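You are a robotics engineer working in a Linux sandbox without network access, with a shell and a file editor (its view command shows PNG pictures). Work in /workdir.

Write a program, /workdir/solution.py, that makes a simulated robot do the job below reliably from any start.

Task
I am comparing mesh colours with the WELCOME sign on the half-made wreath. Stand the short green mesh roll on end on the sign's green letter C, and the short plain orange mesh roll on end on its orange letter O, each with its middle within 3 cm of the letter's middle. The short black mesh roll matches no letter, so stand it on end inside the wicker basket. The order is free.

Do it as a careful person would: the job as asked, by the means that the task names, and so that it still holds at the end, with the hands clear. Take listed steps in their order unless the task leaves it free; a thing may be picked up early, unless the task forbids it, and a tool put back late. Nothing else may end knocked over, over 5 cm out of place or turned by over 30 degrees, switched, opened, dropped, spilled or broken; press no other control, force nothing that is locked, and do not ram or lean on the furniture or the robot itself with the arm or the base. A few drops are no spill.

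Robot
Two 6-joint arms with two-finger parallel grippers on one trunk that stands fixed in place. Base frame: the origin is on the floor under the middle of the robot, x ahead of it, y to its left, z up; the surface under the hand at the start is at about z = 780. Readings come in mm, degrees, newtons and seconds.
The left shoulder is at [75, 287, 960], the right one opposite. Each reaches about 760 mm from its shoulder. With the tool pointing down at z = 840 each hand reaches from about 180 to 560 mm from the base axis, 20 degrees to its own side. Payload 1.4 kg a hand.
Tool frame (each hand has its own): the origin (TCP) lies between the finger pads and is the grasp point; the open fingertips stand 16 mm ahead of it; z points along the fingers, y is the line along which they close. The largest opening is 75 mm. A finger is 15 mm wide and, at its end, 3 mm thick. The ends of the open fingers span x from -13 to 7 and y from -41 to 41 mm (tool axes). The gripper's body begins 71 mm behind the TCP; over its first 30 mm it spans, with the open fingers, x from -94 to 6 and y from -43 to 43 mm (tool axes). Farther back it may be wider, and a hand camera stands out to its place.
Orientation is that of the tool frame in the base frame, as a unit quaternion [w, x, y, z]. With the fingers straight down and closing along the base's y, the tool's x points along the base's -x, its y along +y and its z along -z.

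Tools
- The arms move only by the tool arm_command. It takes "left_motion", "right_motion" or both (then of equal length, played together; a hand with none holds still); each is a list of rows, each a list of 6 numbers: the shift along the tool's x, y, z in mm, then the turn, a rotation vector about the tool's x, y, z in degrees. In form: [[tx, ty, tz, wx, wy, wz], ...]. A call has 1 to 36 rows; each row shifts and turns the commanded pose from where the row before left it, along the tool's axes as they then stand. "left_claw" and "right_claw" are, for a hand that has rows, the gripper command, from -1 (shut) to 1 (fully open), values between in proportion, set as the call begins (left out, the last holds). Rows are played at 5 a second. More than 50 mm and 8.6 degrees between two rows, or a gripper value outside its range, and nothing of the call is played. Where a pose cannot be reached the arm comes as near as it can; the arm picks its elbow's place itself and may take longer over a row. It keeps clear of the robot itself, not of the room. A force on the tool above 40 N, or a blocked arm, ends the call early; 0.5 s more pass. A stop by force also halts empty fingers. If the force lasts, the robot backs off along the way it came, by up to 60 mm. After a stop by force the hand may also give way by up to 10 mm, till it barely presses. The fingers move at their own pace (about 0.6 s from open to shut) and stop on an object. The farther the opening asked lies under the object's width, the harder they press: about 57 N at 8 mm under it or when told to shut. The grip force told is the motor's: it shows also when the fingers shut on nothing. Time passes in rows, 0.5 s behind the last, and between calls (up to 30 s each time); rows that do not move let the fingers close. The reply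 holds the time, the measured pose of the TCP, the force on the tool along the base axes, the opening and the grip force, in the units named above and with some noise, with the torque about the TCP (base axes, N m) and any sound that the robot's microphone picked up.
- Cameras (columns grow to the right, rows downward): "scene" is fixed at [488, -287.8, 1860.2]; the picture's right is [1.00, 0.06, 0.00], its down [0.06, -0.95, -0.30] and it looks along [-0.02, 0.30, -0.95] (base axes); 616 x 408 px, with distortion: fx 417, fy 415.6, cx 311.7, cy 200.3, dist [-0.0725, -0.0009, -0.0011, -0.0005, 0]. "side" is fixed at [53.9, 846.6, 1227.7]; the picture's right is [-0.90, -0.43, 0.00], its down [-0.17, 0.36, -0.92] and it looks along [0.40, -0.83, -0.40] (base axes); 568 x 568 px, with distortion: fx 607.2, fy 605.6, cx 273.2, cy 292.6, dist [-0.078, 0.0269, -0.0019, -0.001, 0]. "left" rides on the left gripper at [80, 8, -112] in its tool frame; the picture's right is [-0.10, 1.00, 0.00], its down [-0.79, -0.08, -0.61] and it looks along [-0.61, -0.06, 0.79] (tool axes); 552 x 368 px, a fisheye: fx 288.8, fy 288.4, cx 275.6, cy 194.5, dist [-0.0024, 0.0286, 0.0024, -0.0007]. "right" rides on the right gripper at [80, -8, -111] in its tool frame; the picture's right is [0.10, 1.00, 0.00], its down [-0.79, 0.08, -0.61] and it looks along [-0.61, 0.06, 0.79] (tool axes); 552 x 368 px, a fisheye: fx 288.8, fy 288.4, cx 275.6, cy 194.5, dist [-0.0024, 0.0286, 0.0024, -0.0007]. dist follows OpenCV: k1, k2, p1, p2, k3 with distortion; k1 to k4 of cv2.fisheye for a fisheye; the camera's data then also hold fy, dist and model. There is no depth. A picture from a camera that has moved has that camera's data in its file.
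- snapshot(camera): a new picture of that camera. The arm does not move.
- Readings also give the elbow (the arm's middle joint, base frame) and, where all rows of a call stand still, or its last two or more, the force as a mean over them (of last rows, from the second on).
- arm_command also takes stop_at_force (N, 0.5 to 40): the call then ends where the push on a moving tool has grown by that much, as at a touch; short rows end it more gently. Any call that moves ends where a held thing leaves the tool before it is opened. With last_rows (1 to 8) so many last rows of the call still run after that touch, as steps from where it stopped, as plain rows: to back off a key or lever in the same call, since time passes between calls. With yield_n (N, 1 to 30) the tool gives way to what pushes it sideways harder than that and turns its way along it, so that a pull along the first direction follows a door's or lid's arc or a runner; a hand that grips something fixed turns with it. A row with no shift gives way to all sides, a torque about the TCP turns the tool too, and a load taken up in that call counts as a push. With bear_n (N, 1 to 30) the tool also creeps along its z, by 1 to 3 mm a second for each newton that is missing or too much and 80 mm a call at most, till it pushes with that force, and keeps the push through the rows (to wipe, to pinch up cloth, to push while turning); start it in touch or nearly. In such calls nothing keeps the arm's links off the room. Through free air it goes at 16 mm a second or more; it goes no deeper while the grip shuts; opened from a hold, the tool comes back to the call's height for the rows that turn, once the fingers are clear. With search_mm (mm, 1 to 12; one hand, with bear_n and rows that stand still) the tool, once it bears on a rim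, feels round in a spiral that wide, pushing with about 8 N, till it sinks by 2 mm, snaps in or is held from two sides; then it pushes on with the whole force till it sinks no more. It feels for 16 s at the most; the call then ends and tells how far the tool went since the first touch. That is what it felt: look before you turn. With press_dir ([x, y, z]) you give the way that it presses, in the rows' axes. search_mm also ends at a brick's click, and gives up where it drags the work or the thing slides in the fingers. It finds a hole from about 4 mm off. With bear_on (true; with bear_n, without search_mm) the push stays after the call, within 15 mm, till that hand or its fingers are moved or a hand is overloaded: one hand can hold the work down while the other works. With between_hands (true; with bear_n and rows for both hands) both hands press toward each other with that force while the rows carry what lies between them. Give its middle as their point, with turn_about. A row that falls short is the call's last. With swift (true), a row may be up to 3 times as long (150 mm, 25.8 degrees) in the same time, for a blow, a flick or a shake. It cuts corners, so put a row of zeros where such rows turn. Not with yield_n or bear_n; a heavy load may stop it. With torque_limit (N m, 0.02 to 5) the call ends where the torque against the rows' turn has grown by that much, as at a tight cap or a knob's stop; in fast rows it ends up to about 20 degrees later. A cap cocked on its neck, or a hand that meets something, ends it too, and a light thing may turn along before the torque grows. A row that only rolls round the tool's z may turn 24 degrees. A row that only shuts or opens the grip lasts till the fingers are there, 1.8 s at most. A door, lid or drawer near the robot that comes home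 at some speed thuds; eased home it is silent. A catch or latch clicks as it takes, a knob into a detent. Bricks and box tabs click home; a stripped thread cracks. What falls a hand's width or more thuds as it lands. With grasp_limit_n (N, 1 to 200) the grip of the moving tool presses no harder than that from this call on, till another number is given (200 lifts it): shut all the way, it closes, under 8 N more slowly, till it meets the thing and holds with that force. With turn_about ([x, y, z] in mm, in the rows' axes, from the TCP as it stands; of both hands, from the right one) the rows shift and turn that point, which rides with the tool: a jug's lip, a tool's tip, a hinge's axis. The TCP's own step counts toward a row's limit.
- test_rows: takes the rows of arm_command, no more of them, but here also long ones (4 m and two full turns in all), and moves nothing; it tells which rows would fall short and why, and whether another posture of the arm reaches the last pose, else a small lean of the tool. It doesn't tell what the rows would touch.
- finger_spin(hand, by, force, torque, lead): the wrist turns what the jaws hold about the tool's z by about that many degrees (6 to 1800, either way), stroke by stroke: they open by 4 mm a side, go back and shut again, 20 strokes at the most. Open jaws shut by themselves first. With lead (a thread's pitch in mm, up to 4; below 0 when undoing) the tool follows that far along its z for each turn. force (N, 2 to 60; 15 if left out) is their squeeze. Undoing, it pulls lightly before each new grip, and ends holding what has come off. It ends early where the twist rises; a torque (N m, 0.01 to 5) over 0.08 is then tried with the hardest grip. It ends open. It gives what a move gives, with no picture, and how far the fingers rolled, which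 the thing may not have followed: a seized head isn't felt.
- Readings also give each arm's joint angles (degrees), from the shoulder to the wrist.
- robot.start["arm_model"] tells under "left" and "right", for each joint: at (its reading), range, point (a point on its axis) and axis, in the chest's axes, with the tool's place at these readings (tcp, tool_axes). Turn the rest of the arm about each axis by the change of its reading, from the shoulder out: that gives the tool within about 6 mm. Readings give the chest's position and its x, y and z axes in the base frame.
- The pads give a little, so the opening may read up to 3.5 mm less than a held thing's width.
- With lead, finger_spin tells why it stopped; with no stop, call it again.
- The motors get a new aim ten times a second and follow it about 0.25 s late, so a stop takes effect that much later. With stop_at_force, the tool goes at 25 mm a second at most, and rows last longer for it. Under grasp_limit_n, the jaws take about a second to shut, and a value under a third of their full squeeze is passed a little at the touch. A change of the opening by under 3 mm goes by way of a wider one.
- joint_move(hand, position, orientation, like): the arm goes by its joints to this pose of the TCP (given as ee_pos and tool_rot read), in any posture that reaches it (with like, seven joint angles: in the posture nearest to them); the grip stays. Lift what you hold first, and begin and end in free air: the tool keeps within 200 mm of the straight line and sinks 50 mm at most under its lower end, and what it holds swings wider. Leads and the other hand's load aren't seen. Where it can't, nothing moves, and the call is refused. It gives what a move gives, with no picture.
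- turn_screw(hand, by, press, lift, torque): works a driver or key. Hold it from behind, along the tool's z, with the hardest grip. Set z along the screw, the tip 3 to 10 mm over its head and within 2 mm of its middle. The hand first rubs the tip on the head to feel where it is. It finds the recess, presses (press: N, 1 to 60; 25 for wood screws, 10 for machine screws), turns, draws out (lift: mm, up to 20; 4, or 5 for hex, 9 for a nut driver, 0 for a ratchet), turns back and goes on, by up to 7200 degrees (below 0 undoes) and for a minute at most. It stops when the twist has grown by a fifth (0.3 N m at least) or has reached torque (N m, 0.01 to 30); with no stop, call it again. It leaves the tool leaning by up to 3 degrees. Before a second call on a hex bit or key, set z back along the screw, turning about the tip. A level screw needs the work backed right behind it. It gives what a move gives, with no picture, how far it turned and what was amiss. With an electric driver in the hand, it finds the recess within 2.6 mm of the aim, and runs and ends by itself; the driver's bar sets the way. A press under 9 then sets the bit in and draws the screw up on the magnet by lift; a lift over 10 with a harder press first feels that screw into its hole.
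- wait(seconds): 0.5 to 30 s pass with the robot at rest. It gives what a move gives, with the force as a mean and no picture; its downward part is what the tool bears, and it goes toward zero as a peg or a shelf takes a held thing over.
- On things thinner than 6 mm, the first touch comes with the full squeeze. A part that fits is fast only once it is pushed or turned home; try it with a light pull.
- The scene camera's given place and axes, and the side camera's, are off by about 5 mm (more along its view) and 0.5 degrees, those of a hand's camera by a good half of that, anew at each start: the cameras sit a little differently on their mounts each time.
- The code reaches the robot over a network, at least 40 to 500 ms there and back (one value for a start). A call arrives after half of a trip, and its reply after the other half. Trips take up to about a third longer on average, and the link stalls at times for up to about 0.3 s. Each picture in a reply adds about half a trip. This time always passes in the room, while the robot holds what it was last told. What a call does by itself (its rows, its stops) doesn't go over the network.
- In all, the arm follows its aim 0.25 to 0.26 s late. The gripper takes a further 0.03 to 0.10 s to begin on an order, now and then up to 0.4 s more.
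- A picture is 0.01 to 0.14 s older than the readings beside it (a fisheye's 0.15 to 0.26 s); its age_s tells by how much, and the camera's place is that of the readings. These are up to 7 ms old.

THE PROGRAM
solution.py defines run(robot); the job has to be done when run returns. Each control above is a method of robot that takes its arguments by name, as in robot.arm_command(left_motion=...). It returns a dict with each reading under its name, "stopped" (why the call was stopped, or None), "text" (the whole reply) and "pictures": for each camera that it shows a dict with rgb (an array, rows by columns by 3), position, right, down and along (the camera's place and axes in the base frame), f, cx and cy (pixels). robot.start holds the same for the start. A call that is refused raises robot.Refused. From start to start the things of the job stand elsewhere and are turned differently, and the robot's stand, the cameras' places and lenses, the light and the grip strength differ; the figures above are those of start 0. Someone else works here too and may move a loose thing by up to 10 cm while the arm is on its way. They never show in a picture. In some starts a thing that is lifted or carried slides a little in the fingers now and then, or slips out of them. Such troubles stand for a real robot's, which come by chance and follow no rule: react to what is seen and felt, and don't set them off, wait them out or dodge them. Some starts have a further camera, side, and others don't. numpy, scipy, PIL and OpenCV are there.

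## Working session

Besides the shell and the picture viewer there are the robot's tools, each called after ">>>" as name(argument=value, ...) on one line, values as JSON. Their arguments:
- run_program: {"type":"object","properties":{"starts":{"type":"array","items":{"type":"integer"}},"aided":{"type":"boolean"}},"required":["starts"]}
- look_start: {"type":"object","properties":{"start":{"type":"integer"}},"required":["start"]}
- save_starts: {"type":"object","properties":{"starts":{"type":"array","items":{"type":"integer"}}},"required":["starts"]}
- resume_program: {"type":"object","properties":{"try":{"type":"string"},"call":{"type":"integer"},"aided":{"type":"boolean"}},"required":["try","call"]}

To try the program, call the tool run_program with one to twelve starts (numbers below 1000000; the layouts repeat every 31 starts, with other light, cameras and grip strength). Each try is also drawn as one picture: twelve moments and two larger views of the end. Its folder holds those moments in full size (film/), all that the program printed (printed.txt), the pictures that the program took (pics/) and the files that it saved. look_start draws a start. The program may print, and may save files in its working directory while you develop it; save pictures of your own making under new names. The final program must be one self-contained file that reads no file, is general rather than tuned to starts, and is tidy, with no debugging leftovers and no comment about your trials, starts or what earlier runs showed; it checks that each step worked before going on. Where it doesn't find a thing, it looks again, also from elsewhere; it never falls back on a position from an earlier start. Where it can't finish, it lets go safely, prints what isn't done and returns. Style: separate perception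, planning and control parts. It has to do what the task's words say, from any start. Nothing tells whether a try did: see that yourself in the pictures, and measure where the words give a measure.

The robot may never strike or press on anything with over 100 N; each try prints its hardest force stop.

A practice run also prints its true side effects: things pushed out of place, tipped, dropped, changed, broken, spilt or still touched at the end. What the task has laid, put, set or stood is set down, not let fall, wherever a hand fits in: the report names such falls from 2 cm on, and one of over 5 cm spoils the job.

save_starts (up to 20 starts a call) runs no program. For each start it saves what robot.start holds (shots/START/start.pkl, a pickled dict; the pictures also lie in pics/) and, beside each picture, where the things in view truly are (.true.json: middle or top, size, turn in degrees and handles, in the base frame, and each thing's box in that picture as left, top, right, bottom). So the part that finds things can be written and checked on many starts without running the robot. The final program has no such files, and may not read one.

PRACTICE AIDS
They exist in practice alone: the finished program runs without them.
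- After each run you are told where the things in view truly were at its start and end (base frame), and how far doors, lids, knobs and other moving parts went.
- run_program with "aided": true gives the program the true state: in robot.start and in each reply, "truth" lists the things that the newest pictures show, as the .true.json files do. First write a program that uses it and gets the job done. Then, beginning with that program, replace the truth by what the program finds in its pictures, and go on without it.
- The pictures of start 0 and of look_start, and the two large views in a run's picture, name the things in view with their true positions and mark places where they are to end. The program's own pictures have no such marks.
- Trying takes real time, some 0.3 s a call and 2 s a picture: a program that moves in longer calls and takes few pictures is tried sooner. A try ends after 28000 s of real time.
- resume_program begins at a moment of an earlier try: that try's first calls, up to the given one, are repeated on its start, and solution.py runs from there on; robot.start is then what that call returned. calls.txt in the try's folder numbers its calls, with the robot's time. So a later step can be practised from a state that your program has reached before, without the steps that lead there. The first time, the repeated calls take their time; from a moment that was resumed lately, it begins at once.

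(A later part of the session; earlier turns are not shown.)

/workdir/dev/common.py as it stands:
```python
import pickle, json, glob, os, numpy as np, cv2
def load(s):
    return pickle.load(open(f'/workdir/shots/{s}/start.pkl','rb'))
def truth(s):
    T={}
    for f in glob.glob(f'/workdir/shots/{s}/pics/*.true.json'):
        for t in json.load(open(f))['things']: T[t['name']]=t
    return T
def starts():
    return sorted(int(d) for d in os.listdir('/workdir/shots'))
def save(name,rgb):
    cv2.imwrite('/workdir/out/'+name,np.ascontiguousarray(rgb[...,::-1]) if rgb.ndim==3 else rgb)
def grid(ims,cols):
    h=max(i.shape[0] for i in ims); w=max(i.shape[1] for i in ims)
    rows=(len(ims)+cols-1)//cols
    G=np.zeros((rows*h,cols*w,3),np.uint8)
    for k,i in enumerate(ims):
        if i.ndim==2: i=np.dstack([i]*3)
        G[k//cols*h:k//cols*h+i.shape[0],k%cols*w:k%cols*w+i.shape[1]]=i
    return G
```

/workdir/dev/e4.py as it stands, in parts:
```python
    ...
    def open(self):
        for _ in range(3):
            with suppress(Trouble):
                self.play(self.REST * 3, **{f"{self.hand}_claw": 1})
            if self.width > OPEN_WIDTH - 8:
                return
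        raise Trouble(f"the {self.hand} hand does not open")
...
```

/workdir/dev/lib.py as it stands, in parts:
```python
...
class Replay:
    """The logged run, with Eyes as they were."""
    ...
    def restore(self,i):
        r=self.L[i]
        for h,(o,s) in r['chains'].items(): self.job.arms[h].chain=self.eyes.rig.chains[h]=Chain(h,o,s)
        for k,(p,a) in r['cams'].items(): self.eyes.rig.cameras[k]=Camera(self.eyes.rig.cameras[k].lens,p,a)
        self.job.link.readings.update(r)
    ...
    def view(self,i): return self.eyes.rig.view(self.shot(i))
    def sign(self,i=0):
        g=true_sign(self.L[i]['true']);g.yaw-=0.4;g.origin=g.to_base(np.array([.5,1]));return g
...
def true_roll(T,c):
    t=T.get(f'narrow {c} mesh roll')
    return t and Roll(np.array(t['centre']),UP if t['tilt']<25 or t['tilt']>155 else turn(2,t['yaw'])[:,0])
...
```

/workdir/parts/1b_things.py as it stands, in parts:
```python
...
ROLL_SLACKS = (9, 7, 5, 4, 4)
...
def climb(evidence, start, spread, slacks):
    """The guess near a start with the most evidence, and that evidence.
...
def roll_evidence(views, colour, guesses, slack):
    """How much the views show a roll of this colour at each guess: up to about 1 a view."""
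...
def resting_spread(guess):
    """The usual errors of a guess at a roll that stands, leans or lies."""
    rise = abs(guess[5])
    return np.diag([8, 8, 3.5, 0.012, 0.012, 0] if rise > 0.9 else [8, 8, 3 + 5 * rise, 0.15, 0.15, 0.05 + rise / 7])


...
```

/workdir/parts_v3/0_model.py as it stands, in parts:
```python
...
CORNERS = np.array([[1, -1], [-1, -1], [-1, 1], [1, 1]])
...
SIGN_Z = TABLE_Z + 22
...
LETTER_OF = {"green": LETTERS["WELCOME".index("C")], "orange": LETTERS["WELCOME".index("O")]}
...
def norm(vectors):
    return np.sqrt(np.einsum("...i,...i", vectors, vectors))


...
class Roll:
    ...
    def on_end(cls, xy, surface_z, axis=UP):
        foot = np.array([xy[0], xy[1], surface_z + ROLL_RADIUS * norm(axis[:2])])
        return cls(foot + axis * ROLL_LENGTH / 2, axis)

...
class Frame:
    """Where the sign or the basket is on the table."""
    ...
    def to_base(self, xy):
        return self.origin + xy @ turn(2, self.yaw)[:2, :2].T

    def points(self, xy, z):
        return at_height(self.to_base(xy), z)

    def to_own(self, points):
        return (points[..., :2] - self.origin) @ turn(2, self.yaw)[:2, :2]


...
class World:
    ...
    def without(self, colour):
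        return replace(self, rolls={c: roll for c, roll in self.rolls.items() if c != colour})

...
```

```bash
cd /workdir; cat parts/4_job.py; cat dev/mover.py dev/harness.py
```

```text
# --------------------------------------------------------------------------------------
# The job
# --------------------------------------------------------------------------------------

# Postures of the left arm, mirrored for the right, in which it is out of the way and sees the table.
LOOKOUT = np.array([24.0, -22, 94, 76, -34, 68])
OTHER_LOOKOUT = np.array([-10.0, -26, 100, 82, 15, -30])
MOST_TRANSFERS = 6      # of one roll
MOST_IDLE_ROUNDS = 3


class Job:
    def __init__(self, robot):
        self.link = Link(robot)
        self.arms = {hand: Arm(self.link, hand) for hand in HANDS}
        self.eyes = Eyes(self.link, self.arms)
        self.world = World()
        self.left_to_do = list(ERRANDS)
        self.tried = []

    def run(self):
        self.calibrate()
        earlier_shots, unsure, idle_rounds = self.eyes.first_shots, True, 0
        while self.left_to_do and idle_rounds < MOST_IDLE_ROUNDS:
            plan = self.next_transfer(earlier_shots, unsure)
            earlier_shots, unsure = [], plan is None or not self.transfer(plan)
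            idle_rounds = idle_rounds + 1 if plan is None else 0

    def next_transfer(self, earlier_shots, thorough):
        """Take the hands out of the way, see what is left to do, and plan the next step if there is one."""
        try:
            self.withdraw()
            missing = self.look_round(earlier_shots, thorough)
        except Trouble as trouble:
            print(f"While looking round: {trouble}.")
            return None
        self.left_to_do = [colour for colour in ERRANDS if colour in missing or not is_done(self.world, colour)]
        possible = [colour for colour in self.left_to_do
                    if not {colour, "sign" if colour in LETTER_OF else "basket"} & set(missing)
                    and sum(plan.colour == colour for plan in self.tried) < MOST_TRANSFERS]
        return choose_transfer(self.world, possible, self.spaces, self.tried)

    def spaces(self, world):
        return {hand: Space(self.arms[hand].chain, world, self.arms[other].balls())
                for hand, other in (HANDS, HANDS[::-1])}

    def space(self, arm, ignoring=None):
        return self.spaces(self.world.without(ignoring))[arm.hand]

    def go(self, arm, goal, load=None):
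        found = self.space(arm).route(arm.aimed_pose, goal, load)
        if found is None:
            raise Trouble(f"there is no free way for the {arm.hand} arm")
        arm.follow(found[0], FAST if load is None else CARRY)

    def rise(self, arm, height):
        arm.move_straight(self.space(arm).above(arm.aimed_pose, height))

    def withdraw(self, lookout=LOOKOUT):
        """Take both hands straight up out of the things, and then out of the way."""
        for arm in self.arms.values():
            posture = lookout * [arm.chain.side, 1, 1, 1, arm.chain.side, arm.chain.side]
            if np.abs(arm.joints - posture).max() > 3:
                if arm.aimed_pose[2] < CLEAR_Z - 25:
                    self.rise(arm, CLEAR_Z - arm.aimed_pose[2])
                self.go(arm, arm.chain.pose(posture))

    def calibrate(self):
        """Show the sign to both hands from several sides, to learn where the hands truly are."""
        self.withdraw()
        shots = []
        for aside in (0, 150, -150):
            fixed = self.eyes.shoot(*(name for name in self.eyes.rig.cameras if name not in HANDS))
            sign = self.eyes.spot_sign(fixed + shots)
            toward = (TABLE_MIDDLE if sign is None else sign.origin) + [0, aside]
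            shots = [shot for arm in self.arms.values() for shot in self.tour(arm, toward)]
            sign = sign or self.eyes.spot_sign(shots)
            if sign and (found := fit_to_sign(self.eyes.rig, sign, fixed + shots)):
                self.eyes.rig, self.world.sign = found
                for hand, arm in self.arms.items():
                    arm.chain = self.eyes.rig.chains[hand]
                return
        raise Trouble("the sign was not found")

    def tour(self, arm, toward):
        arm.open_fingers()
        shots = []
        for pose in self.space(arm).sign_views(toward):
            self.go(arm, pose)
            shots += self.eyes.shoot(arm.hand)
        self.withdraw()
        return shots

    def look_round(self, earlier_shots, thorough):
        """Survey the table, from a second place too if need be, and tell what does not show."""
        shots = earlier_shots + self.eyes.shoot()
        missing = [] if thorough else self.eyes.survey(self.world, shots)
        if thorough or missing:
            self.withdraw(OTHER_LOOKOUT)
            missing = self.eyes.survey(self.world, shots + self.eyes.shoot())
            self.withdraw()
        return missing

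    def transfer(self, plan):
        """Carry out a plan, end with an empty hand, and tell whether all went well."""
        arm = self.arms[plan.hand]
        self.tried.append(plan)
        try:
            plan, hold = self.pick(arm, plan)
            self.world.rolls[plan.colour] = self.deliver(arm, plan, hold).settled()
            arm.open_fingers()
            self.rise(arm, HOVER + 8)
            self.confirm(arm, plan.colour)
            return True
        except Trouble as trouble:
            print(f"While moving the {plan.colour} roll: {trouble}.")
            self.let_go(arm, plan.colour)
            return False

    def let_go(self, arm, colour):
        """Open the hand, after setting down right here what it has lifted."""
        if arm.holds and colour not in self.world.rolls:
            with suppress(Trouble):
                arm.touch_down(arm.aimed_pose, arm.pose[2] - TABLE_Z)
        arm.open_fingers()

    def confirm(self, arm, colour):
        seen = self.eyes.close_up(arm, colour, self.world)
        if seen is None:
            raise Trouble("it does not show where it is expected")
        return seen

    def aim_grasp(self, arm, plan, farthest):
        """The plan, with its grasp moved to where the hand now sees the roll."""
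        roll = self.world.rolls[plan.colour] = self.confirm(arm, plan.colour)
        grasp = pose_for(plan.grip, roll, plan.pick)
        if norm(grasp[:3] - plan.pick[:3]) > farthest or not self.space(arm, plan.colour).admits(grasp):
            raise Trouble("the planned grasp does not suit how things now stand")
        return replace(plan, pick=grasp)

    def pick(self, arm, plan):
        """Take hold of the roll, looking at it anew at each stage of the approach, and lift it."""
        self.go(arm, self.space(arm).look_pose(plan.pick))
        self.eyes.glance(self.world)
        plan = self.aim_grasp(arm, plan, 50)
        self.go(arm, self.space(arm).above(plan.pick, HOVER))
        plan = self.aim_grasp(arm, plan, 25)
        arm.reach(self.space(arm).above(plan.pick, HOVER))
        arm.reach(plan.pick)
        plan = self.aim_grasp(arm, plan, 20)
        if norm(plan.pick[:3] - arm.pose[:3]) > 4:
            arm.reach(plan.pick)
        arm.shut_fingers()
        roll = self.world.rolls.pop(plan.colour)
        between_pads = Roll.of(roll.in_tool(arm.pose).guess * [1, 0, 1, 1, 0, 1])
        hold = Hold(between_pads, self.eyes.view_of_fingers(arm, self.world))
        self.rise(arm, carry_height(self.world, roll))
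        return plan, hold

    def check_grip(self, arm, plan, hold):
        """The plan, with the grip brought up to date if the roll has slid in the fingers."""
        hold.update(self.eyes.view_of_fingers(arm, self.world))
        if not arm.holds:
            raise Trouble("it is no longer in the fingers")
        return replace(plan, grip=hold.grip)

    def deliver(self, arm, plan, hold):
        """Carry the roll until it rests on its spot, or else on a free one, and tell where it rests."""
        for attempt in range(7):
            anywhere = attempt > 4
            try:
                plan = amend(self.check_grip(arm, plan, hold), self.space(arm), anywhere)
                place = plan.place
                self.go(arm, self.space(arm).above(place, carry_height(self.world, plan.spot)), plan.grip)
                self.eyes.glance(self.world)
                plan = amend(self.check_grip(arm, plan, hold), self.space(arm), anywhere)
                if travel(place, plan.place) > 15:
                    continue
                arm.reach(raised(plan.place, 18))
                arm.touch_down(raised(arm.aimed_pose, -14), 40)
                plan = self.check_grip(arm, plan, hold)
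                rest = plan.grip.from_tool(arm.pose)
                if rests_near(rest, plan.spot):
                    return rest
                raise Trouble("it does not rest as planned")
            except Trouble as trouble:
                if not arm.holds:
                    raise
                print(f"Trying again to set the {plan.colour} roll down: {trouble}.")
                self.rise(arm, np.clip(plan.place[2] + carry_height(self.world, plan.spot) - arm.pose[2], 10, 120))
        raise Trouble("it could not be brought to rest")


def run(robot):
    job = Job(robot)
    try:
        job.run()
    except Trouble as trouble:
        print(f"Stopped: {trouble}.")
    for colour in job.left_to_do:
        print(f"Not done: the {colour} roll was not seen standing {ERRANDS[colour]}.")
    if not job.left_to_do:
        print("Done: all three rolls stand in their places.")

# ---- practice only: the robot itself plays the person who moves a roll, and the job is not told
import copy as _copy
_aim, _MOVED, _BUSY, _STAGE = Job.aim_grasp, set(), [], {}
_rng = np.random.default_rng()
def _displace(job, arm, colour, target):
    """Move `colour` by 4 to 10 cm, and put the arm and the beliefs back."""
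    _BUSY.append(1); world, pose, tried = _copy.deepcopy(job.world), arm.aimed_pose, list(job.tried)
    roll = job.world.rolls[colour]; rest = job.world.without(colour)
    spots = [Roll.on_end(roll.centre[:2] + turn(2, _rng.uniform(0, 360))[:2, 0] * _rng.uniform(30, 100), TABLE_Z) for _ in range(25)]
    spots = [s for s, f in zip(spots, free_of_rolls(rest, spots, 20)) if f and rest.surface_z(s.centre) == TABLE_Z
             and basket_wall_distance(rest.basket, s.centre) > 45 and s.centre[0] > 270
             and Space(arm.chain, replace(rest, rolls={colour: s}), job.arms[HANDS[arm.hand == 'left']].balls()).clearance(arm.aim) > 10]
    spaces = {arm.hand: job.spaces(rest)[arm.hand]}
    plan = spots and best_carried(job.world, spaces, transfers(spaces, colour, roll, spots, _rng.uniform(0, 20, len(spots)), []))
    if plan:
        ok = job.transfer(replace(plan, to_goal=False))
        job.go(arm, pose)
        print('MOVER', colour, 'by', plan.spot.centre - roll.centre, 'at stage', _STAGE[target], 'of', target, ok)
    job.world.rolls.clear(); job.world.rolls.update(world.rolls); job.tried[:] = tried; _BUSY.clear()
def _maybe(job, arm, colour, stage):
    if not _BUSY and colour not in _MOVED and _STAGE.setdefault(colour, int(_rng.integers(0, 3))) == stage:
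        _MOVED.add(colour); _displace(job, arm, colour, colour)
_pick, _glance, _NOW = Job.pick, Eyes.glance, {}
def _p(self, arm, plan):
    if not _BUSY: _NOW.update(job=self, arm=arm, colour=plan.colour, first=True)
    return _pick(self, arm, plan)
def _g(self, world):
    if not _BUSY and _NOW.pop('first', False): _maybe(_NOW['job'], _NOW['arm'], _NOW['colour'], 0)
    return _glance(self, world)
def _a(self, arm, plan, farthest):
    if farthest == 25: _maybe(self, arm, plan.colour, 1)
    plan = _aim(self, arm, plan, farthest)
    if farthest == 50: _maybe(self, arm, plan.colour, 2)
    return plan
Job.pick, Eyes.glance, Job.aim_grasp = _p, _g, _a


# ---- practice harness (not part of the final program)
import pickle as _pickle, time as _time
LOG, TRUE, NO_SIDE = [], {}, False
np.set_printoptions(precision=1, suppress=True, linewidth=200)
class _Recorder:
    def __init__(self, robot):
        self._r, self.Refused, self.start = robot, robot.Refused, robot.start
        if NO_SIDE: self.start = {**robot.start, 'pictures': {k: v for k, v in robot.start['pictures'].items() if k != 'side'}}
        self._last = {}
        self._note('start', {}, robot.start)
    def _note(self, name, args, r):
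        self._last.update({k: v for k, v in r.items() if k.startswith(('left_', 'right_', 'time_s'))})
        for t in r.get('truth') or []: TRUE[t['name']] = t
        LOG.append({**self._last, **r, 'call': name, 'args': args, 'true': {k: v for k, v in TRUE.items() if 'narrow' in k or 'basket' in k or 'welcome' in k}})
    def __getattr__(self, name):
        def call(**args):
            r = getattr(self._r, name)(**args)
            self._note(name, args, r)
            return r
        return call
_play = Arm.play
def _logged_play(self, rows, **o):
    aim = self.aim.copy()
    try: _play(self, rows, **o)
    finally: LOG[-1].update(hand=self.hand, aim=aim)
Arm.play = _logged_play
import sys as _sys
_shoot = Eyes.shoot
def _logged_shoot(self, *names):
    n = len(LOG); shots = _shoot(self, *names)
    f = _sys._getframe(1); stack = []
    while f and f.f_code.co_name != 'run': stack += [f.f_code.co_name] * (f.f_code.co_name not in stack + ['g']); f = f.f_back
    for r in LOG[n + 1:]:
        r.update(tag='/'.join(stack[::-1]), group=n, chains={h: (a.chain.offsets, a.chain.base - a.as_read.base) for h, a in self.arms.items()},
                 cams={k: (c.position, c.axes) for k, c in self.rig.cameras.items()})
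    return shots
Eyes.shoot = _logged_shoot
DBG = []
def _tr(c):
    t = TRUE.get(f'narrow {c} mesh roll')
    return t and np.array(t['centre'])
def _world_line(w):
    o = ['%s %s%s' % (c, r.centre - (0 if _tr(c) is None else _tr(c)), '' if r.stands else ' LYING %.0f' % atan2(r.axis[1], r.axis[0])) for c, r in w.rolls.items()]
    if w.basket: o.append('basket %s' % (np.r_[w.basket.origin - TRUE['basket']['top'][:2], wrap(2 * (w.basket.yaw - TRUE['basket']['yaw'])) / 2] if 'basket' in TRUE else np.r_[w.basket.origin, w.basket.yaw]))
    return ' '.join(o) + ' sign %s' % np.r_[w.sign.origin - TRUE.get('welcome sign', {'centre': [0, 0]})['centre'][:2], w.sign.yaw]
def _wrap(cls, name, after):
    f = getattr(cls, name)
    def g(self, *a):
        import copy
        DBG.clear(); before = copy.deepcopy([x for x in a if isinstance(x, (World, Transfer))])
        r = f(self, *a); after(self, a, r, before); return r
    setattr(cls, name, g)
def _after_survey(tag):
    def after(self, a, r, before):
        import dataclasses
        LOG[-1].update(world_before=dataclasses.asdict(before[0]), world=dataclasses.asdict(a[0]))
        print(len(LOG) - 1, 'glance' if len(a) > 2 else 'survey', r, _world_line(a[0]), '|', ' / '.join(' '.join('%.1f' % x[1] for x in d) for d in DBG))
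    return after
_wrap(Eyes, 'survey', _after_survey('survey'))
def _after_close(self, a, r, before):
    a = (a[0], a[1], a[2].rolls[a[1]]); DBG.insert(0, 9)
    LOG[-1].update(colour=a[1], guess=a[2].guess, seen=r and r.guess)
    B = turn(2, a[0].pose[3])
    print(len(LOG) - 1, ' close', LOG[-1]['tag'].split('/')[1], a[1], '%.2f' % DBG[-1], r and 'moved %.1f %s tilt %s' % (r.distance_to(a[2]), (r.centre - a[2].centre) @ B, np.degrees((r.axis - a[2].axis) @ B)), r and _tr(a[1]) is not None and 'err %s' % ((r.centre - _tr(a[1])) @ B))
_wrap(Eyes, 'close_up', _after_close)
def _after_hold(self, a, r, before):
    LOG[-1].update(grip=self.grip.guess, first_grip=self.first_grip.guess)
    print(len(LOG) - 1, ' hold', self.slide, DBG and 'best %s %.2f old %.2f' % DBG[-1])
_wrap(Hold, 'update', _after_hold)
_transfer = Job.transfer
def transfer(self, plan):
    print(len(LOG) - 1, 'PLAN', plan.colour, plan.hand, round(plan.cost, 1), plan.pick, plan.place, plan.to_goal, self.world.sign.to_own(plan.spot.foot))
    return _transfer(self, plan)
Job.transfer = transfer
_run = run
def run(robot):
    t = _time.process_time()
    import contextlib, io
    out = io.StringIO()
    try:
        with contextlib.redirect_stdout(out): _run(_Recorder(robot))
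    finally:
        open('out.txt', 'w').write(out.getvalue()); print('\n'.join(l[:150] for l in out.getvalue().strip().split('\n') if not l[:1].isdigit() and not l.startswith('MOVER')).replace('While moving the ', '').replace('the planned grasp does not suit how things now stand.\n', 'unsuit; ').replace('it does not show where it is expected.\n', 'noshow; '), out.getvalue().count('MOVER') or '')
        _pickle.dump(LOG, open('log.pkl', 'wb'))
        print('cpu %.0f s, %d pictures' % (_time.process_time() - t, sum(len(r['pictures']) for r in LOG)))
```

```bash
cd /workdir; ls runs/035_start247 runs/035_start247/film | head -40; ls runs/035_start247/pics | wc -l; sed -n 1,25p runs/035_start247/out.txt | cut -c1-250; sed -n 78,96p runs/035_start247/calls.txt | cut -c1-200; cat dev/lib.py | head -60
```

```text
runs/035_start247:
calls.txt
film
film.png
log.pkl
out.txt
pics
printed.txt
solution.py

runs/035_start247/film:
00_0s.png
01_34s.png
02_71s.png
03_105s.png
04_178s.png
05_228s.png
06_315s.png
07_406s.png
08_489s.png
09_533s.png
10_604s.png
11_635s.png
300
47 survey [] green [ 0.4  1.3 -2.2] orange [ 1.9 -0.3 -0.9] black [1.6 1.5 1.2] white [-1.5  4.5  0. ] basket [-2.3  0.7  0.8] sign [   4.2   -1.7 -129.1] | 4.0 4.1 / 5.6 5.6 5.6 5.6 / 9.8 2.4 3.0 9.6 / 7.1 2.6 6.7 2.8 / 7.6 2.6 2.4 2.2 / 6.3 0.6
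49 PLAN green right 5.4 [384.9  65.8 887.9   0.   -0.8  25.7] [ 738.1 -270.7  912.     6.     0.    25. ] True [-11.   0.]
50 PLAN green right 0.6 [385.6  63.3 887.9  30.   -0.3  56. ] [360.9  92.9 890.   48.    0.   55. ] False [ -56.6 -525.4]
56 glance [] green [ 0.4  1.3 -2.2] orange [ 1.9 -0.3 -0.9] black [1.6 1.5 1.2] white [-1.5  4.5  0. ] basket [-2.3  0.7  0.8] sign [   4.2   -1.7 -129.1] | 1.7 1.8 / 2.7 2.7 2.7 2.7 2.7 / 2.7 1.3 2.7 1.1 2.7 / 1.6 1.5 1.0 1.0 1.5 / 3.1 3.1 1.0 0.9 3
58  close _maybe green 0.96 moved 12.8 [-2.3 -1.1 12. ] tilt [-0.3 -0.3  0. ] err [-1.3 -0.2  9.8]
61  close _maybe green 0.97 moved 2.6 [ 1.4  0.3 -1.1] tilt [-0.5 -0.4  0. ] err [0.1 0.1 8.7]
65  close _maybe green 0.95 moved 4.8 [-1.2 -0.6 -3.7] tilt [-0.2 -0.8 -0. ] err [-1.1 -0.5  5.1]
72  hold [0. 0. 0.] best [0. 0. 0.] 0.95 old 0.95
78 glance [] orange [ 1.9 -0.3 -0.9] black [1.6 1.5 1.2] white [-1.5  4.5  0. ] basket [-2.3  0.7  0.8] sign [   4.2   -1.7 -129.1] | 1.6 1.7 / 2.4 2.4 2.4 2.4 2.4 / 1.4 1.1 0.7 0.8 1.3 / 3.4 1.1 0.9 0.7 3.4 / 2.0 4.2
80  hold [0. 0. 0.] best [0. 0. 0.] 0.90 old 0.90
87  hold [0. 0. 0.] best [0. 0. 0.] 0.88 old 0.88
91  close pick green -0.00 None None
While moving the green roll: it does not show where it is expected.
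MOVER green by [-25.2  31.4   2.2] at stage 0 of green False
98 glance ['green'] green [ 407.4 -416.7  819.8] orange [ 1.9 -0.3 -0.9] black [1.6 1.5 1.2] white [-1.5  4.5  0. ] basket [-2.3  0.7  0.8] sign [   4.2   -1.7 -129.1] | 1.9 1.9 / 2.9 2.9 2.8 2.9 2.8 / -0.3 -0.3 -0.3 -0.3 -0.4 / 2.2 1.1 1.2 1.0 2.3 /
100  close _p green 0.00 None None
While moving the green roll: it does not show where it is expected.
114 survey [] green [ 740.7 -751.   838.9] orange [ 1.9 -0.3 -0.9] black [1.6 1.5 1.2] white [-1.5  4.5  0. ] basket [-2.3  0.7  0.8] sign [   4.2   -1.7 -129.1] | 4.0 4.0 / 5.2 5.2 5.2 5.2 5.1 / 1.9 0.9 1.8 1.7 -1.1 / 7.1 2.6 7.1 2.6 7.1 / 6.5 1.1 1
116 PLAN black left 2.9 [490.7  88.7 891.3 -24.    0.7  46.3] [696.7 245.2 898.    6.    0.   45. ] True [-385.1 -357.5]
117 PLAN black left 1.0 [490.7  88.7 891.3 -24.    0.7  66.3] [478.    6.4 890.  -36.    0.   65. ] False [ -58.6 -375.2]
123 glance [] green [ 740.7 -751.   838.9] orange [ 1.9 -0.3 -0.9] black [1.6 1.5 1.2] white [-1.5  4.5  0. ] basket [-2.3  0.7  0.8] sign [   4.2   -1.7 -129.1] | 2.2 2.2 / 3.0 3.0 3.0 3.0 3.0 / 1.1 1.3 1.1 0.8 1.3 / 3.2 0.6 3.2 0.9 3.2 / 2.3 0.9 2.
125  close _maybe black 0.61 moved 9.0 [ 0.1  0.7 -7.9] tilt [-0.5  0.7  0. ] err [ 1.1  2.7 -6.7]
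128  close _maybe black 0.65 moved 3.1 [ 0.5 -0.1  1.9] tilt [-0.8  0.5  0. ] err [ 1.5  2.7 -4.8]
132  close _maybe black 0.79 moved 4.2 [-1.6 -0.   2.6] tilt [ 0.9 -0.3 -0. ] err [-0.1  2.7 -2.2]
138  hold [0. 0. 0.] best [0. 0. 0.] 0.98 old 0.98
78 179.0 s snapshot
79 182.5 s wait
80 182.7 s snapshot
81 184.8 s arm_command
82 186.5 s arm_command
83 187.4 s arm_command
84 188.3 s arm_command
85 189.5 s arm_command
86 190.7 s wait
87 190.8 s snapshot
88 192.8 s arm_command
89 195.4 s arm_command
90 196.6 s wait
91 196.8 s snapshot
92 198.2 s arm_command
93 201.2 s arm_command
94 202.4 s wait
95 202.6 s snapshot
96 202.9 s snapshot
from common import *
import time,sys
DBG=[]
exec(compile(''.join(open(f).read() for f in sorted(glob.glob('/workdir/parts/*.py'))),'parts','exec'))
np.set_printoptions(precision=1,suppress=True,linewidth=200,sign=' ')
def start_view(st,cam):
    B=[Chain(h).hulls(Chain(h).from_reading(st[h+'_joint angles']),st[h+'_gripper_width']) for h in HANDS]
    p=st['pictures'][cam]
    return View(p['rgb'],Camera.of(p),B[0]+B[1])
def true_sign(T): return Frame(np.array(T['welcome sign']['centre'][:2]),T['welcome sign']['yaw'])
class Replay:
    """The logged run, with Eyes as they were."""
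    def __init__(self,run):
        self.L=pickle.load(open(f'/workdir/runs/{run}/log.pkl','rb'));self.run=run
        class R: start=self.L[0]
        self.job=Job(R);self.eyes=self.job.eyes
    def idx(self,tag=''): return [i for i,r in enumerate(self.L) if r['call']=='snapshot' and tag in r.get('tag','')]
    def restore(self,i):
        r=self.L[i]
        for h,(o,s) in r['chains'].items(): self.job.arms[h].chain=self.eyes.rig.chains[h]=Chain(h,o,s)
        for k,(p,a) in r['cams'].items(): self.eyes.rig.cameras[k]=Camera(self.eyes.rig.cameras[k].lens,p,a)
        self.job.link.readings.update(r)
    def shot(self,i):
        r=self.L[i];(n,p),=r['pictures'].items()
        return Shot(n,p['rgb'],{h:(Chain(h).from_reading(r[h+'_joint angles']),r[h+'_gripper_width']) for h in HANDS})
    def view(self,i): return self.eyes.rig.view(self.shot(i))
    def sign(self,i=0):
        g=true_sign(self.L[i]['true']);g.yaw-=0.4;g.origin=g.to_base(np.array([.5,1]));return g
def mkview(r):
    v=View(r['rgb'],Camera(r['lens'],r['pos'],r['axes']),[]);v.veil[r['veil']]=np.nan;v.rgb=r['rgb'];v.name=r['name'];return v
def true_roll(T,c):
    t=T.get(f'narrow {c} mesh roll')
    return t and Roll(np.array(t['centre']),UP if t['tilt']<25 or t['tilt']>155 else turn(2,t['yaw'])[:,0])
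def true_world(T):
    return World(true_sign(T),Frame(np.array(T['basket']['top'][:2]),T['basket']['yaw']),{c:true_roll(T,c) for c in ['green','orange','black','white'] if true_roll(T,c)})
def draw_roll(im,v,r,col,s=1):
    for u in v.camera.pixels(roll_outlines(np.r_[r.centre,r.axis][None],v.camera.position,1)[0][0]):
        if abs(u).max()<3000: cv2.circle(im,tuple(np.int32(((u+.5)*s-.5).round()).tolist()),1,col,-1)
```

```bash
cd /workdir; python3 - <<'E'
import pickle, numpy as np
np.set_printoptions(precision=1, suppress=True, linewidth=200)
L=pickle.load(open('runs/035_start247/log.pkl','rb'))
for i in range(60,94):
    r=L[i]
    t=r['true'].get('narrow green mesh roll')
    print(i, r['call'], np.array(r['right_joint angles']), np.array(r['right_ee_pos']), r['right_gripper_width'], list(r['pictures']), {k:v for k,v in t.items() if k in('centre','tilt','yaw','axis','lean')} if t else None)
E
```

```text
60 wait [ 50.8  28.4   0.   78.   41.4 102.3  16.5] [387.3  64.6 955.9] 75.0 [] {'centre': [389.0, 64.0, 850.0], 'yaw': -135.0, 'tilt': 0}
61 snapshot [ 50.8  28.4   0.   78.   41.4 102.3  16.5] [387.3  64.6 955.9] 75.0 ['right'] {'centre': [389.0, 64.0, 850.0], 'yaw': -135.0, 'tilt': 0}
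62 arm_command [ 50.7  27.8   0.   79.2  39.9 102.   16.5] [387.6  65.5 956. ] 75.0 [] {'centre': [389.0, 64.0, 850.0], 'yaw': -135.0, 'tilt': 0}
63 arm_command [ 50.7  29.9   0.   89.9  26.8 102.   16.5] [388.   65.9 896.6] 75.0 [] {'centre': [389.0, 64.0, 850.0], 'yaw': -135.0, 'tilt': 0}
64 wait [ 50.7  29.9   0.   89.9  26.8 102.   16.5] [388.   65.8 896.6] 75.0 [] {'centre': [389.0, 64.0, 850.0], 'yaw': -135.0, 'tilt': 0}
65 snapshot [ 50.7  29.9   0.   89.9  26.8 102.   16.5] [388.   65.8 896.6] 75.0 ['right'] {'centre': [389.0, 64.0, 850.0], 'yaw': -135.0, 'tilt': 0}
66 arm_command [ 50.4  29.8   0.   91.5  25.1 101.1  16.6] [387.   64.3 890.4] 75.0 [] {'centre': [389.0, 64.0, 850.0], 'yaw': -135.0, 'tilt': 0}
67 arm_command [ 50.4  29.6   0.   91.8  24.7 101.2  16.6] [387.2  64.4 890.4] 54.0 [] {'centre': [388.0, 65.0, 850.0], 'yaw': -135.0, 'tilt': 1}
68 wait [ 50.4  29.6   0.   91.8  24.7 101.2  16.6] [387.2  64.3 890.4] 54.0 [] {'centre': [388.0, 65.0, 850.0], 'yaw': -135.0, 'tilt': 1}
69 snapshot [ 50.4  29.6   0.   91.8  24.7 101.2  16.6] [387.2  64.3 890.4] 54.0 ['right'] {'centre': [388.0, 65.0, 850.0], 'yaw': -135.0, 'tilt': 1}
70 arm_command [ 50.3  28.2   0.   86.9  31.7 101.1  16.5] [386.4  62.6 919.3] 54.0 [] {'centre': [387.0, 63.0, 879.0], 'yaw': -135.0, 'tilt': 1}
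71 wait [ 50.3  28.2   0.   86.9  31.7 101.1  16.5] [386.5  62.7 919.4] 54.0 [] {'centre': [387.0, 63.0, 879.0], 'yaw': -135.0, 'tilt': 1}
72 snapshot [ 50.3  28.2   0.   86.9  31.7 101.1  16.5] [386.5  62.7 919.4] 54.0 ['right'] {'centre': [387.0, 63.0, 879.0], 'yaw': -135.0, 'tilt': 1}
73 arm_command [53.4 29.7  0.  85.2 29.7 93.7  3.7] [365.5  98.1 920. ] 54.0 [] {'centre': [368.0, 97.0, 879.0], 'yaw': -117.0, 'tilt': 2}
74 wait [53.4 29.7  0.  85.2 29.7 93.7  3.6] [365.5  98.1 919.9] 54.0 [] {'centre': [368.0, 97.0, 879.0], 'yaw': -117.0, 'tilt': 2}
75 snapshot [53.4 29.7  0.  85.2 29.7 93.7  3.6] [365.5  98.1 919.9] 54.0 ['scene'] {'centre': [368.0, 97.0, 879.0], 'yaw': -117.0, 'tilt': 2}
76 snapshot [53.4 29.7  0.  85.2 29.7 93.7  3.6] [365.5  98.1 919.9] 54.0 ['right'] {'centre': [368.0, 97.0, 879.0], 'yaw': -117.0, 'tilt': 2}
77 snapshot [53.4 29.7  0.  85.2 29.7 93.7  3.6] [365.5  98.1 919.9] 54.0 ['left'] {'centre': [368.0, 97.0, 879.0], 'yaw': -117.0, 'tilt': 2}
78 snapshot [53.4 29.7  0.  85.2 29.7 93.7  3.6] [365.5  98.1 919.9] 54.0 ['side'] {'centre': [368.0, 97.0, 879.0], 'yaw': -117.0, 'tilt': 2}
79 wait [53.4 29.7  0.  85.1 29.7 93.7  3.6] [365.3  98.4 919.9] 54.0 [] {'centre': [368.0, 97.0, 879.0], 'yaw': -117.0, 'tilt': 2}
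80 snapshot [53.4 29.7  0.  85.1 29.7 93.7  3.6] [365.3  98.4 919.9] 54.0 ['right'] {'centre': [368.0, 97.0, 879.0], 'yaw': -117.0, 'tilt': 2}
81 arm_command [53.5 30.4  0.  87.8 26.9 93.7  3.6] [363.7  96.7 903.2] 54.0 [] {'centre': [366.0, 95.0, 863.0], 'yaw': -117.0, 'tilt': 2}
82 arm_command [53.4 31.1  0.  89.8 24.  93.7  3.6] [364.1  96.7 890.2] 54.0 [] {'centre': [367.0, 95.0, 850.0], 'yaw': -117.0, 'tilt': 2}
83 arm_command [53.5 31.1  0.  90.  23.1 93.7  3.6] [365.1  98.4 890.1] 54.0 [] {'centre': [368.0, 97.0, 850.0], 'yaw': -117.0, 'tilt': 2}
84 arm_command [53.5 31.1  0.  90.2 22.4 93.7  3.6] [366.3  99.9 890.1] 54.0 [] {'centre': [369.0, 99.0, 850.0], 'yaw': -117.0, 'tilt': 2}
85 arm_command [53.4 31.   0.  89.5 24.3 93.7  3.4] [364.8  96.3 891.8] 54.0 [] {'centre': [367.0, 95.0, 851.0], 'yaw': -117.0, 'tilt': 2}
86 wait [53.4 31.1  0.  89.5 24.3 93.7  3.4] [364.4  96.6 891.7] 54.0 [] {'centre': [367.0, 95.0, 851.0], 'yaw': -117.0, 'tilt': 2}
87 snapshot [53.4 31.1  0.  89.5 24.3 93.7  3.4] [364.4  96.6 891.7] 54.0 ['right'] {'centre': [367.0, 95.0, 851.0], 'yaw': -117.0, 'tilt': 2}
88 arm_command [53.5 31.1  0.  89.5 24.3 93.7  3.4] [364.2  97.1 891.8] 75.0 [] {'centre': [363.0, 99.0, 849.0], 'yaw': -117.0, 'tilt': 6}
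89 arm_command [53.4 28.8  0.  78.  38.1 93.6  3.3] [365.2  97.8 956.3] 75.0 [] {'centre': [38.0, 425.0, 102.0], 'yaw': -130.0, 'tilt': 74}
90 wait [53.4 28.8  0.  77.9 38.1 93.6  3.3] [365.2  97.9 956.5] 75.0 [] {'centre': [-18.0, 482.0, 28.0], 'yaw': -135.0, 'tilt': 90}
91 snapshot [53.4 28.8  0.  77.9 38.1 93.6  3.3] [365.2  97.9 956.5] 75.0 ['right'] {'centre': [-18.0, 482.0, 28.0], 'yaw': -135.0, 'tilt': 90}
92 arm_command [53.4 28.8  0.  77.9 38.1 93.6  3.3] [365.2  98.  956.7] 75.0 [] {'centre': [-18.0, 482.0, 28.0], 'yaw': -135.0, 'tilt': 90}
93 arm_command [ 57.3  30.7   0.   74.1  46.5 127.5  46.4] [388.   69.9 970. ] 75.0 [] {'centre': [-18.0, 482.0, 28.0], 'yaw': -135.0, 'tilt': 90}
```

```bash
cd /workdir; python3 - <<'E'
import pickle, numpy as np, cv2
L=pickle.load(open('runs/035_start247/log.pkl','rb'))
a=L[75]['pictures']['scene']['rgb']; b=L[87]['pictures']['right']['rgb']; c=L[91]['pictures']['right']['rgb']; d=L[78]['pictures']['side']['rgb']
f=lambda x: cv2.resize(x,(616,408))
cv2.imwrite('out/edge247.png',np.vstack([np.hstack([f(a),f(d)]),np.hstack([f(b),f(c)])])[...,::-1])
E
```

```text
(no output)
```

View /workdir/out/edge247.png

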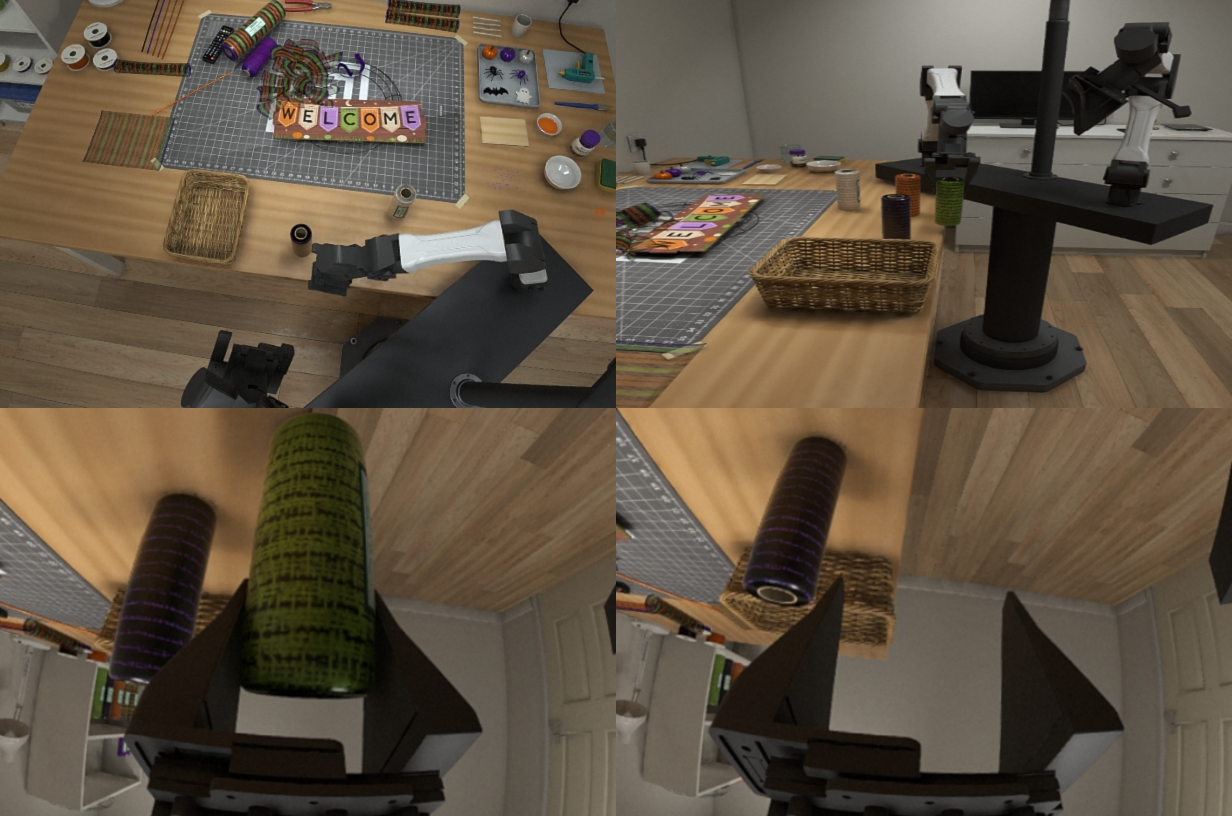

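```bash
cd /workdir; ls runs | awk -F_ '{print $1}' | uniq -c | tail -15 | tr '\n' ';'; ls runs/*/log.pkl | wc -l; ls runs/03*/log.pkl | tr '\n' ' '; cat dev/t_surv.py | head -30; nproc; df -h /workdir | tail -1
```

```text
      1 021;     12 022;      3 023;      1 024;      1 025;      1 026;      1 027;      8 028;      1 029;      1 030;     12 031;     12 032;      1 033;      6 034;     10 035;131
runs/033_start345/log.pkl runs/034_start240/log.pkl runs/034_start241/log.pkl runs/034_start242/log.pkl runs/034_start243/log.pkl runs/034_start244/log.pkl runs/034_start245/log.pkl runs/035_start242/log.pkl runs/035_start246/log.pkl runs/035_start247/log.pkl runs/035_start248/log.pkl runs/035_start249/log.pkl runs/035_start250/log.pkl runs/035_start252/log.pkl runs/035_start253/log.pkl runs/035_start254/log.pkl runs/035_start255/log.pkl from lib import *
S=pickle.load(open('/workdir/out/surveys.pkl','rb'))
what=sys.argv[1].split(',');sel=eval(sys.argv[2]) if len(sys.argv)>2 else range(len(S))
res={k:[] for k in what};t0=time.time()
for n in sel:
    s=S[n];V=[mkview(r) for r in s['views']];W=true_world(s['true'])
    for c in what:
        if c=='basket':
            b,sc=find_basket(V);tr=W.basket.origin;e=np.r_[b.origin-tr,wrap(2*(b.yaw-W.basket.yaw))/2]
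        else:
            if c not in W.rolls: continue
            r,sc=find_roll(V,c,W);tr=W.rolls[c].centre[:2];e=r.centre-W.rolls[c].centre
        far=[(x[1],x[0][:2]) for x in DBG[-1] if norm(x[0][:2]-tr)>(100 if c=='basket' else 30)] or [(0,0)]
        f=max(far,key=lambda x:x[0])
        res[c].append((*e,sc,f[0]))
        if norm(e)>14 or sc-f[0]<.3: print(n,s['run'],c,e,'%.2f %.2f'%(sc,f[0]),f[1],tr)
np.set_printoptions(precision=2)
for c,r in res.items():
    r=np.array(r);print(c,'med',np.median(r,0),'sd',r.std(0),'min',r.min(0)[3],'maxfalse',r.max(0)[4])
print((time.time()-t0)/len(sel))
2
/dev/vda        252G   17G   65G  21% /
```

```bash
cd /workdir/dev; cat > t_flag.py <<'E'
from lib import *
def flag(world,c): return [world.sign.points(LETTER_OF[c]+[0,-4]+CORNERS*[31,48],SIGN_Z)]
for run in sys.argv[1:]:
    R=Replay(run);L=R.L
    ends=[i for i,r in enumerate(L) if 'world' in r and 'look_round' in r.get('tag','')]
    for i in (ends[0],ends[-1]):
        R.restore(i);g=L[i]['group']
        ids=[j for j in range(len(L)) if L[j].get('group')==g and L[j]['call']=='snapshot']
        w=L[i]['world'];W=World(Frame(**w['sign']),Frame(**w['basket']),{})
        V=[R.view(j) for j in ids];names=[list(L[j]['pictures'])[0] for j in ids]
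        out=''
        for c in LETTER_OF:
            there=norm(W.sign.to_own(true_roll(L[i]['true'],c).centre if L[i]['true'] else w['rolls'][c]['centre'])-LETTER_OF[c])<30
            g0=Roll.on_end(w['rolls'][c]['centre'] if there else W.sign.to_base(LETTER_OF[c]),SIGN_Z).guess
            out+=' %s %s'%(c,'ON ' if there else 'off')
            for VV in (V,[v.without(flag(W,c)) for v in V]):
                f,s=climb(partial(roll_evidence,VV,c),g0,resting_spread(g0),ROLL_SLACKS)
                out+=' %.2f%s'%(s,np.array([roll_evidence([v],c,f[None],4)[0] for v in VV]))
        print(run[-3:],''.join(n[1] for n in names),out)
E
python3 t_flag.py 035_start247 035_start242 035_start246 035_start248 035_start249 035_start250 035_start252 035_start253 035_start254 035_start255 034_start240 034_start241 034_start243 034_start244 034_start245
```

```text
247 ciei  green off 0.78[ 0.7  0.   0.   0.1] -0.18[-0.1  0.   0.  -0.1] orange off 0.10[ 0.   0.1  0.  -0. ] -0.21[-0.1 -0.1  0.  -0.1]
247 ciei  green off 1.26[ 0.6  0.5 -0.1  0.1] -0.11[-0.1  0.1 -0.1 -0.1] orange ON  2.79[ 1.1  0.7  0.2  0.8] 2.54[ 1.   0.7  0.2  0.7]
242 ciei  green off 0.94[ 0.6  0.2 -0.   0.1] -0.25[-0.1 -0.1 -0.  -0.1] orange off 0.44[ 0.5  0.  -0.1 -0. ] -0.25[-0.  -0.1 -0.  -0.1]
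242 ciei  green ON  3.78[ 1.3  0.7  0.8  1. ] 3.24[ 1.1  0.6  0.7  0.9] orange ON  3.09[ 1.2  0.6  0.6  0.7] 2.35[ 0.6  0.6  0.5  0.7]
246 ciei  green off 1.02[ 0.9 -0.   0.   0.1] -0.05[-0.1  0.2 -0.  -0.1] orange off -0.03[ 0.2 -0.1  0.  -0.2] -0.30[-0.  -0.1 -0.  -0.1]
246 ciei  green ON  3.85[ 1.3  0.7  1.   0.8] 2.62[ 0.7  0.6  0.7  0.7] orange ON  2.77[ 1.2  0.5  0.7  0.4] 2.18[ 1.   0.3  0.7  0.2]
248 ciei  green off 0.41[ 0.3  0.   0.   0.1] -0.28[-0.1 -0.1  0.  -0.1] orange off 0.33[ 0.3 -0.   0.   0. ] -0.30[-0.1 -0.1 -0.  -0.1]
248 ciei  green ON  3.96[ 1.4  0.7  0.8  1. ] 3.44[ 1.2  0.7  0.6  0.8] orange ON  3.26[ 1.3  0.9  0.5  0.5] 2.76[ 1.1  0.8  0.4  0.5]
249 ciei  green off 0.57[ 0.6 -0.1  0.   0. ] -0.22[-0.1 -0.1 -0.  -0.1] orange off 0.31[ 0.4  0.   0.  -0.1] -0.26[-0.1 -0.  -0.1 -0.1]
249 ciei  green ON  4.11[ 1.4  0.7  0.9  1.1] 3.04[ 0.9  0.7  0.6  0.8] orange ON  2.66[ 1.2  0.9  0.6 -0. ] 2.05[ 1.   0.6  0.4  0. ]
250 ciei  green off 0.30[ 0.3 -0.   0.   0. ] -0.24[-0.1 -0.1  0.  -0.1] orange off 0.42[ 0.5 -0.  -0.1  0. ] -0.28[-0.  -0.1 -0.1 -0.1]
250 ciei  green ON  3.53[ 1.3  0.7  0.8  0.7] 3.09[ 1.2  0.7  0.5  0.6] orange ON  3.42[ 1.2  0.9  0.6  0.7] 2.50[ 0.8  0.7  0.6  0.4]
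252 ciei  green off 1.55[ 1.3  0.2  0.1 -0. ] -0.20[-0.  -0.1  0.  -0.1] orange off -0.18[-0.1 -0.1 -0.   0. ] -0.25[-0.  -0.1 -0.  -0.1]
252 ciei  green ON  3.45[ 1.2  0.7  0.9  0.7] 2.36[ 0.4  0.6  0.7  0.7] orange ON  3.37[ 1.3  0.9  0.5  0.7] 1.91[ 0.4  0.7  0.2  0.7]
253 ciei  green off 1.01[ 0.8  0.3  0.1 -0.2] -0.26[-0.  -0.1 -0.  -0.1] orange off -0.20[-0.1  0.1  0.  -0.1] -0.25[-0.  -0.1 -0.  -0.1]
253 ciei  green ON  3.30[ 1.4  0.6  1.   0.3] 1.76[ 0.   0.7  0.9  0.2] orange ON  2.91[ 1.6  0.8  0.7 -0.2] 1.61[ 0.5  0.7  0.6 -0.1]
254 ciei  green off 1.30[ 0.9  0.2  0.1  0.1] -0.18[ 0.  -0.1  0.  -0.1] orange off -0.16[-0.1 -0.   0.  -0. ] -0.23[ 0.  -0.1 -0.  -0.1]
254 ciei  green ON  3.95[ 1.5  0.8  0.7  1. ] 2.33[ 0.4  0.6  0.5  0.8] orange ON  3.89[ 1.6  0.8  0.6  0.8] 2.47[ 0.5  0.6  0.5  0.8]
255 ciei  green off 1.13[ 1.1  0.1 -0.  -0.1] -0.23[-0.  -0.1 -0.  -0.1] orange off 0.63[ 0.7 -0.   0.  -0. ] -0.27[-0.  -0.1 -0.1 -0.1]
255 ciei  green ON  2.72[ 1.1  0.5  0.9  0.1] 2.06[ 0.8  0.6  0.6  0.1] orange ON  3.19[ 1.2  0.7  0.4  0.9] 2.18[ 0.6  0.5  0.4  0.7]
240 ciei  green off 1.32[ 1.   0.2  0.2 -0.1] -0.23[-0.  -0.1 -0.  -0.1] orange off -0.07[-0.1  0.   0.   0. ] -0.14[-0.  -0.1  0.1 -0.1]
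240 ciei  green ON  3.41[ 1.2  0.7  0.8  0.7] 2.47[ 0.3  0.7  0.7  0.7] orange ON  3.89[ 1.5  0.8  0.8  0.8] 2.37[ 0.4  0.7  0.6  0.7]
241 ciei  green off 0.97[ 0.8  0.1  0.   0.1] -0.18[-0.  -0.   0.  -0.1] orange off 0.59[ 0.6  0.   0.  -0. ] -0.13[-0.   0.   0.  -0.1]
241 ciei  green ON  3.20[ 1.2  0.9  0.5  0.6] 2.83[ 1.   0.8  0.3  0.6] orange ON  3.31[ 1.2  0.8  0.4  0.9] 2.61[ 1.   0.6  0.3  0.6]
243 ciei  green off 0.30[ 0.1  0.2  0.  -0. ] -0.45[-0.1 -0.1 -0.1 -0.1] orange off 0.18[ 0.   0.   0.   0.1] -0.34[-0.1 -0.1 -0.1 -0.1]
243 ciei  green ON  3.17[ 0.9  0.9  0.7  0.6] 2.89[ 0.9  0.8  0.6  0.6] orange ON  2.99[ 0.7  0.8  0.5  1. ] 2.58[ 0.6  0.7  0.5  0.8]
244 ciei  green off 1.09[ 0.9  0.2  0.1 -0.1] -0.19[ 0.  -0.1 -0.  -0.1] orange off -0.15[-0.1 -0.   0.1 -0.1] -0.29[ 0.  -0.1 -0.1 -0.1]
244 ciei  green ON  3.50[ 1.3  0.8  0.6  0.8] 2.45[ 0.5  0.7  0.5  0.7] orange ON  3.23[ 1.4  0.7  0.4  0.7] 1.52[ 0.2  0.3  0.4  0.6]
245 ciei  green off 0.87[ 0.7  0.1  0.1 -0.1] -0.25[-0.  -0.1 -0.  -0.1] orange off 0.47[ 0.5  0.   0.1 -0.1] -0.27[-0.  -0.1 -0.1 -0.1]
245 ciei  green ON  3.59[ 1.4  0.9  0.7  0.6] 3.00[ 1.   0.8  0.5  0.7] orange ON  3.17[ 1.1  0.7  0.7  0.6] 2.39[ 0.8  0.5  0.6  0.6]
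```

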